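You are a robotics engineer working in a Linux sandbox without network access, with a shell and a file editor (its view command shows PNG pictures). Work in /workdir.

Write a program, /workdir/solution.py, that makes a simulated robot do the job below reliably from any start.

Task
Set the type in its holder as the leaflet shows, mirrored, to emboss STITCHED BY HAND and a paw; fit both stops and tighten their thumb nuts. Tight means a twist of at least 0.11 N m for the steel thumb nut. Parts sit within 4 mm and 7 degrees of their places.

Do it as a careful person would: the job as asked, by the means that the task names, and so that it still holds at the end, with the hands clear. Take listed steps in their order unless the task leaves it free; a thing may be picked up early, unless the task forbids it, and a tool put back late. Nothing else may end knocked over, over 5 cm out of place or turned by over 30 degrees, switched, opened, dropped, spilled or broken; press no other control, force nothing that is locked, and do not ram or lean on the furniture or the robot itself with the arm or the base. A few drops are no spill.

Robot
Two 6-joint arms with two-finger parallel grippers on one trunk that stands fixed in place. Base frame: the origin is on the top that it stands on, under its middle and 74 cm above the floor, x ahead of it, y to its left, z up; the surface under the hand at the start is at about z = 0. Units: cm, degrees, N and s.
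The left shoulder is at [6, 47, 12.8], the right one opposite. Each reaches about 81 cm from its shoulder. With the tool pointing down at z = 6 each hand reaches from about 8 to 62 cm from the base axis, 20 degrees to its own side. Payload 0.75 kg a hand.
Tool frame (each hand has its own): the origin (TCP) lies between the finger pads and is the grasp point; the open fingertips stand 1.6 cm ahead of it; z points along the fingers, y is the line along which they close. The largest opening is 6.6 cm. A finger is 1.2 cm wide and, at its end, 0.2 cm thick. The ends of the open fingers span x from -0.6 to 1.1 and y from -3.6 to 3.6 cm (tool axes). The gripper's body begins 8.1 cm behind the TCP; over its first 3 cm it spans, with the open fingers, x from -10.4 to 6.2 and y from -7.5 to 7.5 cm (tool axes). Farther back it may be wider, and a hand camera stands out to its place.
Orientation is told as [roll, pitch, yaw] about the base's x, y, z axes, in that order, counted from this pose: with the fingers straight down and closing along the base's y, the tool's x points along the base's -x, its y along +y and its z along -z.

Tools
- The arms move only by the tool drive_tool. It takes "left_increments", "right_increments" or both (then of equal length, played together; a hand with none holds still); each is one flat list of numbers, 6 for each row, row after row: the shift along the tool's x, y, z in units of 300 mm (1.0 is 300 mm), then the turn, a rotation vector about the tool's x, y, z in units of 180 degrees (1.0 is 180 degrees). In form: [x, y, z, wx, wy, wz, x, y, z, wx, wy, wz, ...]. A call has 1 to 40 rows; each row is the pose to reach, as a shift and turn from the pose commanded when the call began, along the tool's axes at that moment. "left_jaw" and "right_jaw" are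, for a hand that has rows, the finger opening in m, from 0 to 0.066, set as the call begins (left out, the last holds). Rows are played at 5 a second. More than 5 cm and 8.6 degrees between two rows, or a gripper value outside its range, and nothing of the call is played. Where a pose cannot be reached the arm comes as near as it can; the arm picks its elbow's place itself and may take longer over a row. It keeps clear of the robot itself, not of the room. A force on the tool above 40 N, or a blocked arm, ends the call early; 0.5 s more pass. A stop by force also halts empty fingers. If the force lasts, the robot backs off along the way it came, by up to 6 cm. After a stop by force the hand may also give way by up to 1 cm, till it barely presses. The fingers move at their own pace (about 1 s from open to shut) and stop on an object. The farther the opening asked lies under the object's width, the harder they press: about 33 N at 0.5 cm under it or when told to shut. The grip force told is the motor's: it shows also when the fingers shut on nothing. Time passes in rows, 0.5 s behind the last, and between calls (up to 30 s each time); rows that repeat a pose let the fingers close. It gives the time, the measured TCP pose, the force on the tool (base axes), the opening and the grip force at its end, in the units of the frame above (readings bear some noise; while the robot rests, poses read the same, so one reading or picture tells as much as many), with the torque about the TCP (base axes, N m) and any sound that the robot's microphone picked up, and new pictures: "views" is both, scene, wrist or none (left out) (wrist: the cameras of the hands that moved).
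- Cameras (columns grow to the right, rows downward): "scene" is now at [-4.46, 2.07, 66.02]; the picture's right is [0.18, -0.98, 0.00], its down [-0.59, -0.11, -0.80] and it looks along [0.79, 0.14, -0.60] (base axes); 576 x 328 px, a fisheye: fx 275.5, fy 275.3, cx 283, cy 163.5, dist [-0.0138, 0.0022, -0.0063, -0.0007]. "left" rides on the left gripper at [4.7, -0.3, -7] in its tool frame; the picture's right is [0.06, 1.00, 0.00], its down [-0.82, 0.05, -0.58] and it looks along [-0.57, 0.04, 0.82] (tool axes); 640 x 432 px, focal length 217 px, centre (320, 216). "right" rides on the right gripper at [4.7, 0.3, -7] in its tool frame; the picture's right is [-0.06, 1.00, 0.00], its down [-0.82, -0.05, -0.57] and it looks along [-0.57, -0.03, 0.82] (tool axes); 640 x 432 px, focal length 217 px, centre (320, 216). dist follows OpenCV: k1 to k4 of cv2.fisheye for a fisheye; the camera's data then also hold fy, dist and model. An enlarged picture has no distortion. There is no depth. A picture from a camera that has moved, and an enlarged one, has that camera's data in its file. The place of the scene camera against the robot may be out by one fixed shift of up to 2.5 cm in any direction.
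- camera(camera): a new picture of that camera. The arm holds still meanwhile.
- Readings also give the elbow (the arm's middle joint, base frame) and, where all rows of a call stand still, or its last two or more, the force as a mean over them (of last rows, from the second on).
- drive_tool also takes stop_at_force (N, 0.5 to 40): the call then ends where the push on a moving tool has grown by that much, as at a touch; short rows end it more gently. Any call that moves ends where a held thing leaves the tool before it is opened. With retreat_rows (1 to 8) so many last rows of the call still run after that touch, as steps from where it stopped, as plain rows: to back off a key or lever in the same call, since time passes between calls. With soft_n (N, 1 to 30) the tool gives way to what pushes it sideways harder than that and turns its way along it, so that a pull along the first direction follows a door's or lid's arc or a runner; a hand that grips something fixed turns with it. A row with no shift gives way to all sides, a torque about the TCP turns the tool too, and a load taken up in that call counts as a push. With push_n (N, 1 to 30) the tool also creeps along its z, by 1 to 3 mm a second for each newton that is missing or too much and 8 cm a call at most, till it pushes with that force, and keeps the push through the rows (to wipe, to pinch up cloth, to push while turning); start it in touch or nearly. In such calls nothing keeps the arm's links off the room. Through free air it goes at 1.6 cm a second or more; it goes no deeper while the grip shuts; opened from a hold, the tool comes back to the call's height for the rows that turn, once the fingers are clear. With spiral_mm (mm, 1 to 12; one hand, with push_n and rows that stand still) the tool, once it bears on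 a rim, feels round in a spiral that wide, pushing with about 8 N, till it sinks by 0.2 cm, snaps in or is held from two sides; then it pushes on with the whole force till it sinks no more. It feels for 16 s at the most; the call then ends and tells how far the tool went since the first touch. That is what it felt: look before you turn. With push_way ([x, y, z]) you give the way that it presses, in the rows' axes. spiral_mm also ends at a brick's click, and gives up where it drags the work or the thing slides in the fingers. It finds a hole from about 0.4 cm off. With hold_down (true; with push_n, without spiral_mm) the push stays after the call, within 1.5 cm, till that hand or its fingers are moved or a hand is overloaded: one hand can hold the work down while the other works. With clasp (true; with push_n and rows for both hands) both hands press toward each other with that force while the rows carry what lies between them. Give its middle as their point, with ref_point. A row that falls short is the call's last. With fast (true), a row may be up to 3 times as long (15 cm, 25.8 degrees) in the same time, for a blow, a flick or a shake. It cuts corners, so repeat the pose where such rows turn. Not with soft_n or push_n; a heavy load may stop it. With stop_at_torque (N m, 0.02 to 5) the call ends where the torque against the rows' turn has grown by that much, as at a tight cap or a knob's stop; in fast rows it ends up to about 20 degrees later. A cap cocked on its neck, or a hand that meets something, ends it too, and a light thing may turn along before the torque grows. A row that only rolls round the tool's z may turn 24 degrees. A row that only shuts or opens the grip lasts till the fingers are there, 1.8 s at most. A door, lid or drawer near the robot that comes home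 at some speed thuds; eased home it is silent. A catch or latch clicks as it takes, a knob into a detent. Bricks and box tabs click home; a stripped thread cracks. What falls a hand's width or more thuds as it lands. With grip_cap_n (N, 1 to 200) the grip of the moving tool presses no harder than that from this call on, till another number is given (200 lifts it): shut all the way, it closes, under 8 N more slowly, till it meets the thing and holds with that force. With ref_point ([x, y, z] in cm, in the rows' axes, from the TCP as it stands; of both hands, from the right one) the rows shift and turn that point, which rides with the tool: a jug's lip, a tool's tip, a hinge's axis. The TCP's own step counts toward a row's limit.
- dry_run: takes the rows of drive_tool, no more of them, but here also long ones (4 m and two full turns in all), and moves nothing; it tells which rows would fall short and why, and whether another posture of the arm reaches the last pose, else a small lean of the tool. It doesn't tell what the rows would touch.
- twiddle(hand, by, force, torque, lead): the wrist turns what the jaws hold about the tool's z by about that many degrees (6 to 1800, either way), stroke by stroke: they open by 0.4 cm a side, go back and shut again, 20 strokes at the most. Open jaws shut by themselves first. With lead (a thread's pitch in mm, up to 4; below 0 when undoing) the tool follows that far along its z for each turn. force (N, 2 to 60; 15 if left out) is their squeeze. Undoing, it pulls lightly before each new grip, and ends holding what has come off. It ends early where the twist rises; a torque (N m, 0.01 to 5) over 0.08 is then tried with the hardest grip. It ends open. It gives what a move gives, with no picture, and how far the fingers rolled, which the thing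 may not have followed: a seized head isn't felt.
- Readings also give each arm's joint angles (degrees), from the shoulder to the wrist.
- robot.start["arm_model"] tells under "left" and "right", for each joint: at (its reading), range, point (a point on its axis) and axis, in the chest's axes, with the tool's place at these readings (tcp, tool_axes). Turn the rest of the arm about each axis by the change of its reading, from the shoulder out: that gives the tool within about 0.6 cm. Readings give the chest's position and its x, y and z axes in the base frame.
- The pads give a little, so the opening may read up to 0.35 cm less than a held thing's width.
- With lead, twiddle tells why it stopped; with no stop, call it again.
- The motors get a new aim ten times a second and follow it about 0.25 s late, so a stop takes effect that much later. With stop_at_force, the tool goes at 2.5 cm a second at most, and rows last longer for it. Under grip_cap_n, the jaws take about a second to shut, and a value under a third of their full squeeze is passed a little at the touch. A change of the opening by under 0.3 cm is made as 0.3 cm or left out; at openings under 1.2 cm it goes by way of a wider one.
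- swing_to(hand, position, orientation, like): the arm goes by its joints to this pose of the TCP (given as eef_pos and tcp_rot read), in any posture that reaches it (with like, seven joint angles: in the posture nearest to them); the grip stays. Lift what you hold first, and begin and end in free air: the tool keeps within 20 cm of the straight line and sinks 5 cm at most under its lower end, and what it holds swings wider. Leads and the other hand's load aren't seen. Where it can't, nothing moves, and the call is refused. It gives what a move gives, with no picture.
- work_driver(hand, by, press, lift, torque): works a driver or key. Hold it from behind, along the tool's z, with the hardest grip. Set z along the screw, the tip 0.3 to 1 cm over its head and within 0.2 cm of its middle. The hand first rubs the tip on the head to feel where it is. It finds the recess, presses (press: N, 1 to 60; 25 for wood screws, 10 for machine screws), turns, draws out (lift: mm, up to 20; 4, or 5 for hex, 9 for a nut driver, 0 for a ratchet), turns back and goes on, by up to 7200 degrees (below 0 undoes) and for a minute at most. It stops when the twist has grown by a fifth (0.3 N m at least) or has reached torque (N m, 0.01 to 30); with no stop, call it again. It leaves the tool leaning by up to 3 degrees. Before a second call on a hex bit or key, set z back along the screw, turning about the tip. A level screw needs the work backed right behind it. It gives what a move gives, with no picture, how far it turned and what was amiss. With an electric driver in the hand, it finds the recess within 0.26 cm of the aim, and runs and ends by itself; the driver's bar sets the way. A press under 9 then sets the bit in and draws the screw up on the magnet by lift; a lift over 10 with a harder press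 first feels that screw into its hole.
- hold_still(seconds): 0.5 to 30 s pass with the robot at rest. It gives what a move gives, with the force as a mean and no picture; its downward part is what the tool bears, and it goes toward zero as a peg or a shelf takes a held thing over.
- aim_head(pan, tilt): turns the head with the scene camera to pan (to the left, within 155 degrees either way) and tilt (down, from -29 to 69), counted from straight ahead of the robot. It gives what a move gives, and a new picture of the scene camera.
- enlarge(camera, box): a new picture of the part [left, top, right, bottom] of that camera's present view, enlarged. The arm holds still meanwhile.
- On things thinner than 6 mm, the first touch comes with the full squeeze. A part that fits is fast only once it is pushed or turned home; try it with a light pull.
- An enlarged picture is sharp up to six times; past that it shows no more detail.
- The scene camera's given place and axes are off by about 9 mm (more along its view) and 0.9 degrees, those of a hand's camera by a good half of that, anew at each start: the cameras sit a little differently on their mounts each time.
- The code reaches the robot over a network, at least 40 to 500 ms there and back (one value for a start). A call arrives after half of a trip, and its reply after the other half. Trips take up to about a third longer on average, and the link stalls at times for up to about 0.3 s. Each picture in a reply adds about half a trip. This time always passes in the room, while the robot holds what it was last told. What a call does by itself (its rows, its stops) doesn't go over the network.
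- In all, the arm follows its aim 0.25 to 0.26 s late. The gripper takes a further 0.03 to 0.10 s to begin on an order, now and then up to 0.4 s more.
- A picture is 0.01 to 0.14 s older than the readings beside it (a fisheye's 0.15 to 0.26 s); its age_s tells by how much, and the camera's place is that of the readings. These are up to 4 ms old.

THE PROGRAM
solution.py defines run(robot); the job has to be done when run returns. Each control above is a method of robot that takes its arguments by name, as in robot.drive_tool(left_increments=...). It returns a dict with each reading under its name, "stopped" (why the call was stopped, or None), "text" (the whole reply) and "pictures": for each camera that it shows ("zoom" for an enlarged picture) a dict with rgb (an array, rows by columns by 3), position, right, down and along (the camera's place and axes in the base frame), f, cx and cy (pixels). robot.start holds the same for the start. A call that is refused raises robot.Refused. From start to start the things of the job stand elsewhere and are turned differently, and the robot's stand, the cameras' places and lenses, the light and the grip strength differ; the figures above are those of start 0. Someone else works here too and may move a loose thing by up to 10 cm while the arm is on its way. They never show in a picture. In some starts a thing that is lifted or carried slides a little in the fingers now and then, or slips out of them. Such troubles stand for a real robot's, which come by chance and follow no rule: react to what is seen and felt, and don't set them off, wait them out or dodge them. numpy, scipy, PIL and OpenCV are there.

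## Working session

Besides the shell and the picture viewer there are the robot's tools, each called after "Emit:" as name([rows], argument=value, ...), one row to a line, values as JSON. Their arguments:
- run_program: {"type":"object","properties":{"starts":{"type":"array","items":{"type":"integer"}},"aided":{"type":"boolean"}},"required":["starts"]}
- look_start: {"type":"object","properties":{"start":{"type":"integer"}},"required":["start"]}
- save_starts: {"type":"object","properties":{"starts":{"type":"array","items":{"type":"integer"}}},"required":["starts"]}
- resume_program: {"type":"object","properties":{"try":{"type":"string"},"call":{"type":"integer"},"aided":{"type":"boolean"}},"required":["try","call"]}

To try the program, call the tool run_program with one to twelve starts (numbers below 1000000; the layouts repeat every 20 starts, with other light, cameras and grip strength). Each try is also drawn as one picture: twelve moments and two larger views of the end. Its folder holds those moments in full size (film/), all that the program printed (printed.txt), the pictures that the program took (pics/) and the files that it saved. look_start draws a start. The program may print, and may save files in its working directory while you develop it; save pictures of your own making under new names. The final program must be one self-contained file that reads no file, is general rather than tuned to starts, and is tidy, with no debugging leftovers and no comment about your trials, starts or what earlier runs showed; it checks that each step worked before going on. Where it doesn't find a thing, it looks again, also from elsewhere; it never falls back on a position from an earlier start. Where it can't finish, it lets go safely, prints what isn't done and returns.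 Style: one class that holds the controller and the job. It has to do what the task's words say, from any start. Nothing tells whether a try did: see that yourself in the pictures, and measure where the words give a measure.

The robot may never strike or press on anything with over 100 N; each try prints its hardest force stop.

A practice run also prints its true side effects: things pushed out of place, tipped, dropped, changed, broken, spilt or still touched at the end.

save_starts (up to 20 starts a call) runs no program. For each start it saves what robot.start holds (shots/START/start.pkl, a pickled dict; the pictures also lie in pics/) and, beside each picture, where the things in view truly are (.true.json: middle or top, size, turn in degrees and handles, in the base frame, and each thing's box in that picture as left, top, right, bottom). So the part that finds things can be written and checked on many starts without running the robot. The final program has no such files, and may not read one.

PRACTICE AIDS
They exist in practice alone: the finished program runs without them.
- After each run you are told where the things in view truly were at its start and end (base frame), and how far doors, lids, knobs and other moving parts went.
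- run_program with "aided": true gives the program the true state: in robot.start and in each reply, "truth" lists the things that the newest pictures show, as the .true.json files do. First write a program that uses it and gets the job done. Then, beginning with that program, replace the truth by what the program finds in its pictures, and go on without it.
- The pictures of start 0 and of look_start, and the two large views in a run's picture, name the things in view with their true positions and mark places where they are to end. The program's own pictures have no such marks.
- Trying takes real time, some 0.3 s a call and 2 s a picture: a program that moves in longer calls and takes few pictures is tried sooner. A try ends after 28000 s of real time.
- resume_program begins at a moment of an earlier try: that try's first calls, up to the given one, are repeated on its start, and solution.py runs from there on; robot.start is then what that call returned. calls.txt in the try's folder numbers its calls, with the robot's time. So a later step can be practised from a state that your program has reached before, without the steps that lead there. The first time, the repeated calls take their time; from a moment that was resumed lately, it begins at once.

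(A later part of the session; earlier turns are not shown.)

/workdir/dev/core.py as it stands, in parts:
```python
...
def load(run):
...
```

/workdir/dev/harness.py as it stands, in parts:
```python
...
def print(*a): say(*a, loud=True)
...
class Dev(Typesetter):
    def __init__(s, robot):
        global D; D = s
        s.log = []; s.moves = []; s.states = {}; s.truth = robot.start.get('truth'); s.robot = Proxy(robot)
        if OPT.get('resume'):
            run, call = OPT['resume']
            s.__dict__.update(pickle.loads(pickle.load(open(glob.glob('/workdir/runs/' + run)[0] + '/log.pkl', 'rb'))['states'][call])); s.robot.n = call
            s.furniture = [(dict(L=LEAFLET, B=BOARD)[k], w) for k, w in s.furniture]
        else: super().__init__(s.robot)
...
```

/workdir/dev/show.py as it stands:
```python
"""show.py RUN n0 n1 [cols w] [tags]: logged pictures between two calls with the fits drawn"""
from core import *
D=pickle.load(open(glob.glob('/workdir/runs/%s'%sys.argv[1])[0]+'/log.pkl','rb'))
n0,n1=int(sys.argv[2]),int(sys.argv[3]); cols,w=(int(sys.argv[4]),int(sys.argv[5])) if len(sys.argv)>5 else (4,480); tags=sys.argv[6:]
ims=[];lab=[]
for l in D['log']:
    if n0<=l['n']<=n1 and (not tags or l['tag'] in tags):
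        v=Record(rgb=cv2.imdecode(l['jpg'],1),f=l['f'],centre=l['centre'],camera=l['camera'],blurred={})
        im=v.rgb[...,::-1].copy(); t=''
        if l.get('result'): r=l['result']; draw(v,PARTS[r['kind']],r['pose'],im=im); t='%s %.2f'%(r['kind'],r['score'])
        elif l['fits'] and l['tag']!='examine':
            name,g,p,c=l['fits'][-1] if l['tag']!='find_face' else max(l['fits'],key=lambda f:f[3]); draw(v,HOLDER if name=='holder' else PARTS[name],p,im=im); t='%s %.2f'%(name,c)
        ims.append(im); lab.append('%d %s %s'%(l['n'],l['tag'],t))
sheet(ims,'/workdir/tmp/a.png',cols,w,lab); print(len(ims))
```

Emit:
run_program(starts=[0,19,5,6,2,7], aided=true)

```text
start 0: the program ran to its end; ended at 1484 s after 1345 calls; force stops 0; side effects: none; picture: runs/016_start0/film.png
truly, at the start (base frame, cm): type holder middle [29.8, -0.7, 1.4], turned 101.0 degrees; letter s block middle [34.5, -14.0, 0.8], turned 178.0 degrees; letter t block middle [39.0, 25.1, 2.0], turned 68.0 degrees; letter i block middle [28.7, -15.3, 1.2], turned 133.0 degrees; letter t block middle [38.8, 13.9, 2.0], turned 48.0 degrees; letter c block middle [44.7, 26.2, 2.0], turned 18.0 degrees; letter h block middle [42.8, -44.1, 0.8], turned 165.0 degrees; letter e block middle [30.1, 26.6, 2.0], turned -56.0 degrees; letter d block middle [46.7, -31.2, 1.0], turned -76.0 degrees; letter b block middle [29.9, -31.6, 2.0], turned 157.0 degrees; letter y block middle [29.7, 32.1, 2.0], turned -15.0 degrees; space block middle [26.2, 37.9, 1.7], turned 124.0 degrees; letter h block middle [36.2, -33.1, 2.0], turned 8.0 degrees; letter a block middle [42.9, -37.0, 2.0], turned 82.0 degrees; letter n block middle [27.9, 18.6, 2.0], turned -162.0 degrees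; letter d block middle [47.0, -26.6, 1.0], turned 99.0 degrees
truly, at the end (base frame, cm): type holder middle [29.1, -1.3, 1.4], turned 96.0 degrees; letter s block middle [26.1, 5.9, 2.0], turned 96.0 degrees; letter t block middle [26.3, 4.4, 2.0], turned 96.0 degrees; letter i block middle [26.4, 3.1, 2.0], turned 96.0 degrees; letter t block middle [26.5, 1.9, 2.0], turned 96.0 degrees; letter c block middle [26.6, 0.3, 2.0], turned 96.0 degrees; letter h block middle [30.9, 2.6, 2.0], turned 96.0 degrees; letter e block middle [27.0, -2.8, 2.0], turned 96.0 degrees; letter d block middle [27.1, -4.3, 2.0], turned 96.0 degrees; letter b block middle [30.5, 6.3, 2.0], turned 96.0 degrees; letter y block middle [30.6, 4.9, 2.0], turned 96.0 degrees; space block middle [30.8, 3.8, 1.7], turned 96.0 degrees; letter h block middle [26.9, -1.3, 2.0], turned 96.0 degrees; letter a block middle [31.1, 1.0, 2.0], turned 96.0 degrees; letter n block middle [31.2, -0.6, 2.0], turned 96.0 degrees; letter d block middle [31.4, -2.2, 2.0], turned 96.0 degrees
 800   897 Setback: the paw is not to be seen in the fingers
1345  1484 The type is set and both nuts are tight.
1345  1484 real 1363 cpu 83 done 20

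start 19: the program ran to its end; ended at 1568 s after 1134 calls; force stops 0; side effects: none; picture: runs/016_start19/film.png
truly, at the start (base frame, cm): type holder middle [29.4, 0.4, 1.4], turned 10.0 degrees; letter s block middle [31.1, -16.3, 2.0], turned 139.0 degrees; letter t block middle [44.9, 33.0, 2.0], turned 53.0 degrees; letter i block middle [44.7, -30.9, 2.0], turned 89.0 degrees; letter t block middle [45.3, 39.7, 1.0], turned -2.0 degrees; letter c block middle [45.5, 17.0, 2.0], turned 100.0 degrees; letter e block middle [35.1, 35.5, 2.0], turned -91.0 degrees; letter d block middle [37.4, -21.7, 2.0], turned 100.0 degrees; letter b block middle [32.2, -21.8, 2.0], turned -112.0 degrees; letter y block middle [33.6, 16.5, 2.0], turned 6.0 degrees; space block middle [45.9, 28.0, 1.7], turned -62.0 degrees; letter h block middle [42.3, -27.8, 2.0], turned -177.0 degrees; letter a block middle [30.3, -37.7, 2.0], turned 67.0 degrees; letter n block middle [29.3, 19.3, 2.0], turned -163.0 degrees; letter d block middle [31.0, -30.6, 2.0], turned 57.0 degrees; paw block middle [45.6, 21.4, 2.0], turned -37.0 degrees
truly, at the end (base frame, cm): type holder middle [29.0, 0.4, 1.4], turned 8.0 degrees; letter s block middle [36.0, 3.7, 2.0], turned 8.0 degrees; letter t block middle [34.5, 3.5, 2.0], turned 8.0 degrees; letter i block middle [33.3, 3.3, 2.0], turned -172.0 degrees; letter t block middle [32.1, 3.1, 2.0], turned 8.0 degrees; letter c block middle [30.5, 2.9, 2.0], turned 9.0 degrees; letter h block middle [33.0, -1.2, 2.0], turned 8.0 degrees; letter e block middle [27.4, 2.5, 2.0], turned 9.0 degrees; letter d block middle [28.2, -1.9, 2.0], turned 8.0 degrees; letter b block middle [36.7, -0.7, 2.0], turned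 8.0 degrees; letter y block middle [35.3, -0.8, 2.0], turned 8.0 degrees; space block middle [34.2, -1.0, 1.7], turned -172.0 degrees; letter h block middle [28.9, 2.6, 2.0], turned 9.0 degrees; letter a block middle [31.4, -1.4, 2.0], turned 8.0 degrees; letter n block middle [29.8, -1.7, 2.0], turned -172.0 degrees; letter d block middle [25.9, 2.2, 2.0], turned 9.0 degrees
 144   199 Setback: the S is not where it was
1134  1568 The type is set and both nuts are tight.
1134  1568 real 1408 cpu 70 done 20

start 5: the program ran to its end; ended at 1687 s after 1144 calls; force stops 0; side effects: none; picture: runs/016_start5/film.png
truly, at the start (base frame, cm): type holder middle [31.8, 0.1, 1.4], turned 39.0 degrees; letter s block middle [45.1, -29.5, 2.0], turned -90.0 degrees; letter t block middle [38.4, 13.3, 2.0], turned 171.0 degrees; letter i block middle [31.0, -36.8, 2.0], turned 49.0 degrees; letter t block middle [35.1, 36.1, 2.0], turned -99.0 degrees; letter c block middle [45.5, 14.4, 2.0], turned 40.0 degrees; letter h block middle [41.5, -24.8, 2.0], turned 117.0 degrees; letter e block middle [40.1, 22.0, 2.0], turned -122.0 degrees; letter d block middle [28.7, -43.4, 1.0], turned 20.0 degrees; letter b block middle [37.9, -19.3, 2.0], turned 149.0 degrees; letter y block middle [40.4, 28.0, 2.0], turned 164.0 degrees; space block middle [42.2, 36.0, 1.7], turned 97.0 degrees; letter h block middle [34.2, -33.3, 2.0], turned 101.0 degrees; letter a block middle [24.4, -13.8, 0.8], turned -65.0 degrees; letter n block middle [26.8, 36.5, 2.0], turned 96.0 degrees; letter d block middle [30.7, -23.9, 2.0], turned -63.0 degrees
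truly, at the end (base frame, cm): type holder middle [31.1, -1.3, 1.4], turned 40.0 degrees; letter s block middle [35.4, 5.2, 2.0], turned 40.0 degrees; letter t block middle [32.3, 2.6, 2.0], turned 40.0 degrees; letter i block middle [33.2, 3.4, 2.0], turned 40.0 degrees; letter t block middle [34.2, 4.2, 2.0], turned 40.0 degrees; letter c block middle [31.1, 1.6, 2.0], turned 40.0 degrees; letter h block middle [29.9, 0.6, 2.0], turned 40.0 degrees; letter e block middle [28.7, -0.4, 2.0], turned 40.0 degrees; letter d block middle [31.6, -3.7, 2.0], turned 40.0 degrees; letter b block middle [38.2, 1.8, 2.0], turned 40.0 degrees; letter y block middle [37.1, 0.9, 2.0], turned 40.0 degrees; space block middle [36.2, 0.2, 1.7], turned 40.0 degrees; letter h block middle [35.3, -0.6, 2.0], turned 40.0 degrees; letter a block middle [34.1, -1.6, 2.0], turned 40.0 degrees; letter n block middle [32.9, -2.7, 2.0], turned 40.0 degrees; letter d block middle [27.6, -1.3, 2.0], turned 40.0 degrees
 297   448 Setback: the C is not where it was
1144  1687 The type is set and both nuts are tight.
1144  1687 real 1467 cpu 70 done 20

start 6: the program ran to its end; ended at 1572 s after 1258 calls; force stops 0; side effects: none; picture: runs/016_start6/film.png
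truly, at the start (base frame, cm): type holder middle [31.4, 0.8, 1.4], turned -13.0 degrees; letter s block middle [40.1, -15.0, 2.0], turned -61.0 degrees; letter t block middle [38.1, 16.3, 2.0], turned -94.0 degrees; letter i block middle [27.1, -26.9, 2.0], turned 158.0 degrees; letter t block middle [36.7, 36.9, 2.0], turned 122.0 degrees; letter c block middle [41.1, 12.1, 2.0], turned 130.0 degrees; letter h block middle [41.2, -25.9, 2.0], turned -34.0 degrees; letter e block middle [31.6, 32.7, 2.0], turned 163.0 degrees; letter d block middle [41.0, -38.5, 2.0], turned 110.0 degrees; letter b block middle [31.5, -32.1, 2.0], turned 125.0 degrees; letter y block middle [39.4, 32.7, 2.0], turned 11.0 degrees; space block middle [33.7, 12.4, 1.7], turned -132.0 degrees; letter h block middle [36.2, -42.5, 1.0], turned -172.0 degrees; letter a block middle [35.9, -36.1, 2.0], turned 140.0 degrees; letter n block middle [38.3, 26.9, 2.0], turned -176.0 degrees; letter d block middle [32.7, -15.6, 2.0], turned 137.0 degrees
truly, at the end (base frame, cm): type holder middle [31.4, 1.9, 1.4], turned -18.0 degrees; letter s block middle [39.1, 1.7, 2.0], turned -18.0 degrees; letter t block middle [35.3, 2.9, 2.0], turned -18.0 degrees; letter i block middle [36.5, 2.6, 2.0], turned 162.0 degrees; letter t block middle [37.7, 2.2, 2.0], turned -18.0 degrees; letter c block middle [33.8, 3.4, 2.0], turned -18.0 degrees; letter h block middle [32.3, 3.9, 2.0], turned -18.0 degrees; letter e block middle [30.9, 4.4, 2.0], turned -18.0 degrees; letter d block middle [29.6, 0.1, 2.0], turned -18.0 degrees; letter b block middle [37.8, -2.5, 2.0], turned -18.0 degrees; letter y block middle [36.4, -2.1, 2.0], turned -18.0 degrees; space block middle [35.3, -1.7, 1.7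], turned 162.0 degrees; letter h block middle [34.2, -1.3, 2.0], turned -18.0 degrees; letter a block middle [32.7, -0.8, 2.0], turned -18.0 degrees; letter n block middle [31.2, -0.4, 2.0], turned 162.0 degrees; letter d block middle [29.5, 4.9, 2.0], turned -18.0 degrees
 766   947 Setback: the stop is not where it was
 866  1036 Setback: stopped in row 2 (left hand): the held thing left the tool; the commanded pose is now the measured one
 930  1113 Setback: the fingers did not close on the stop
1258  1572 The type is set and both nuts are tight.
1258  1572 real 1410 cpu 108 done 20

start 2: the program ran to its end; ended at 2426 s after 1503 calls; force stops 0; side effects: none; picture: runs/016_start2/film.png
truly, at the start (base frame, cm): type holder middle [31.1, 3.1, 1.4], turned 9.0 degrees; letter s block middle [47.0, -20.5, 1.0], turned 77.0 degrees; letter t block middle [48.5, 21.8, 1.0], turned 109.0 degrees; letter i block middle [33.8, -40.8, 2.0], turned -102.0 degrees; letter t block middle [39.2, 25.9, 2.0], turned 42.0 degrees; letter c block middle [30.7, 32.0, 2.0], turned -28.0 degrees; letter h block middle [31.2, -18.0, 2.0], turned 127.0 degrees; letter e block middle [30.6, 15.1, 2.0], turned 98.0 degrees; letter d block middle [43.9, -39.9, 2.0], turned -77.0 degrees; letter b block middle [40.2, -29.2, 2.0], turned -85.0 degrees; letter y block middle [44.5, 27.0, 2.0], turned -55.0 degrees; space block middle [27.2, 25.4, 1.7], turned -93.0 degrees; letter h block middle [44.4, -24.8, 2.0], turned 26.0 degrees; letter a block middle [30.1, -27.1, 2.0], turned 68.0 degrees; letter n block middle [45.0, 11.3, 2.0], turned 98.0 degrees; letter d block middle [36.1, -22.9, 2.0], turned 80.0 degrees
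truly, at the end (base frame, cm): type holder middle [30.8, 3.8, 1.4], turned 4.0 degrees; letter s block middle [38.1, 6.5, 2.0], turned 4.0 degrees; letter t block middle [34.1, 6.3, 2.0], turned 4.0 degrees; letter i block middle [35.3, 6.3, 2.0], turned -176.0 degrees; letter t block middle [36.6, 6.4, 2.0], turned 4.0 degrees; letter c block middle [32.5, 6.1, 2.0], turned 4.0 degrees; letter h block middle [30.9, 6.0, 2.0], turned 4.0 degrees; letter e block middle [29.4, 5.9, 2.0], turned 4.0 degrees; letter d block middle [29.8, 1.6, 2.0], turned 3.0 degrees; letter b block middle [38.4, 2.1, 2.0], turned 4.0 degrees; letter y block middle [37.0, 2.0, 2.0], turned 4.0 degrees; space block middle [35.8, 1.9, 1.7], turned -177.0 degrees; letter h block middle [34.6, 1.9, 2.0], turned 3.0 degrees; letter a block middle [33.0, 1.8, 2.0], turned 3.0 degrees; letter n block middle [31.4, 1.7, 2.0], turned 3.0 degrees; letter d block middle [27.9, 5.9, 2.0], turned 3.0 degrees
 130   207 Setback: the fingers did not close on the 1.4
 150   248 Setback: the fingers did not close on the 1.4
 171   290 Setback: the fingers did not close on the 1.4
 255   494 Setback: the fingers do not get down round the S
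 274   532 Setback: the fingers do not get down round the S
 297   589 Setback: the fingers do not get down round the S
 320   646 Setback: the fingers do not get down round the S
 343   704 Setback: the fingers do not get down round the S
 366   761 Setback: the fingers do not get down round the S
 385   799 Setback: the fingers do not get down round the S
 408   856 Setback: the fingers do not get down round the S
1350  2226 Setback: the nut is not to be seen on its stud
1503  2426 The type is set and both nuts are tight.
1503  2426 real 1992 cpu 106 done 20

start 7: the program ran to its end; ended at 1870 s after 1685 calls; force stops 0; side effects: none; picture: runs/016_start7/film.png
truly, at the start (base frame, cm): type holder middle [37.4, -3.2, 1.4], turned -90.0 degrees; letter s block middle [45.7, -23.9, 2.0], turned -173.0 degrees; letter t block middle [28.5, 13.8, 2.0], turned 164.0 degrees; letter i block middle [41.9, -31.4, 2.0], turned -123.0 degrees; letter t block middle [26.8, 30.4, 2.0], turned -59.0 degrees; letter c block middle [45.4, 38.8, 0.8], turned -19.0 degrees; letter h block middle [31.6, -38.2, 2.0], turned -66.0 degrees; letter e block middle [31.7, 21.1, 2.0], turned 111.0 degrees; letter d block middle [38.2, -40.3, 2.0], turned 132.0 degrees; letter b block middle [34.8, -34.4, 2.0], turned 155.0 degrees; letter y block middle [35.9, 21.1, 2.0], turned 0.0 degrees; space block middle [32.6, 30.0, 1.7], turned -1.0 degrees; letter h block middle [26.6, -16.7, 2.0], turned -127.0 degrees; letter a block middle [37.6, -16.9, 2.0], turned -48.0 degrees; letter n block middle [27.6, 34.7, 2.0], turned -156.0 degrees; letter d block middle [29.7, -27.0, 2.0], turned -169.0 degrees
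truly, at the end (base frame, cm): type holder middle [36.4, -3.2, 1.4], turned -89.0 degrees; letter s block middle [38.7, -10.6, 2.0], turned -89.0 degrees; letter t block middle [38.7, -9.1, 2.0], turned -89.0 degrees; letter i block middle [38.6, -7.8, 2.0], turned 91.0 degrees; letter t block middle [38.6, -6.6, 2.0], turned -89.0 degrees; letter c block middle [38.6, -5.0, 2.0], turned -89.0 degrees; letter h block middle [34.3, -6.9, 2.0], turned -89.0 degrees; letter e block middle [38.6, -1.9, 2.0], turned -89.0 degrees; letter d block middle [34.2, -2.1, 2.0], turned -89.0 degrees; letter b block middle [34.3, -10.7, 2.0], turned -89.0 degrees; letter y block middle [34.3, -9.2, 2.0], turned -89.0 degrees; space block middle [34.2, -8.1, 1.7], turned -89.0 degrees; letter h block middle [38.6, -3.4, 2.0], turned -89.0 degrees; letter a block middle [34.2, -5.3, 2.0], turned -89.0 degrees; letter n block middle [34.2, -3.7, 2.0], turned -89.0 degrees; letter d block middle [38.5, -0.4, 2.0], turned -89.0 degrees
 234   276 Setback: the I is not to be seen in the fingers
 389   414 Setback: stopped in row 8 (right hand): the held thing left the tool; the commanded pose is now the measured one
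 418   466 Setback: the 1.6 is not where it was
 567   638 Setback: the C is not to be seen in the fingers
1019  1093 Setback: stopped in row 3 (left hand): the held thing left the tool; the commanded pose is now the measured one
1534  1745 Setback: the holder is not where it was
1685  1870 The type is set and both nuts are tight.
1685  1870 real 1915 cpu 103 done 20
```

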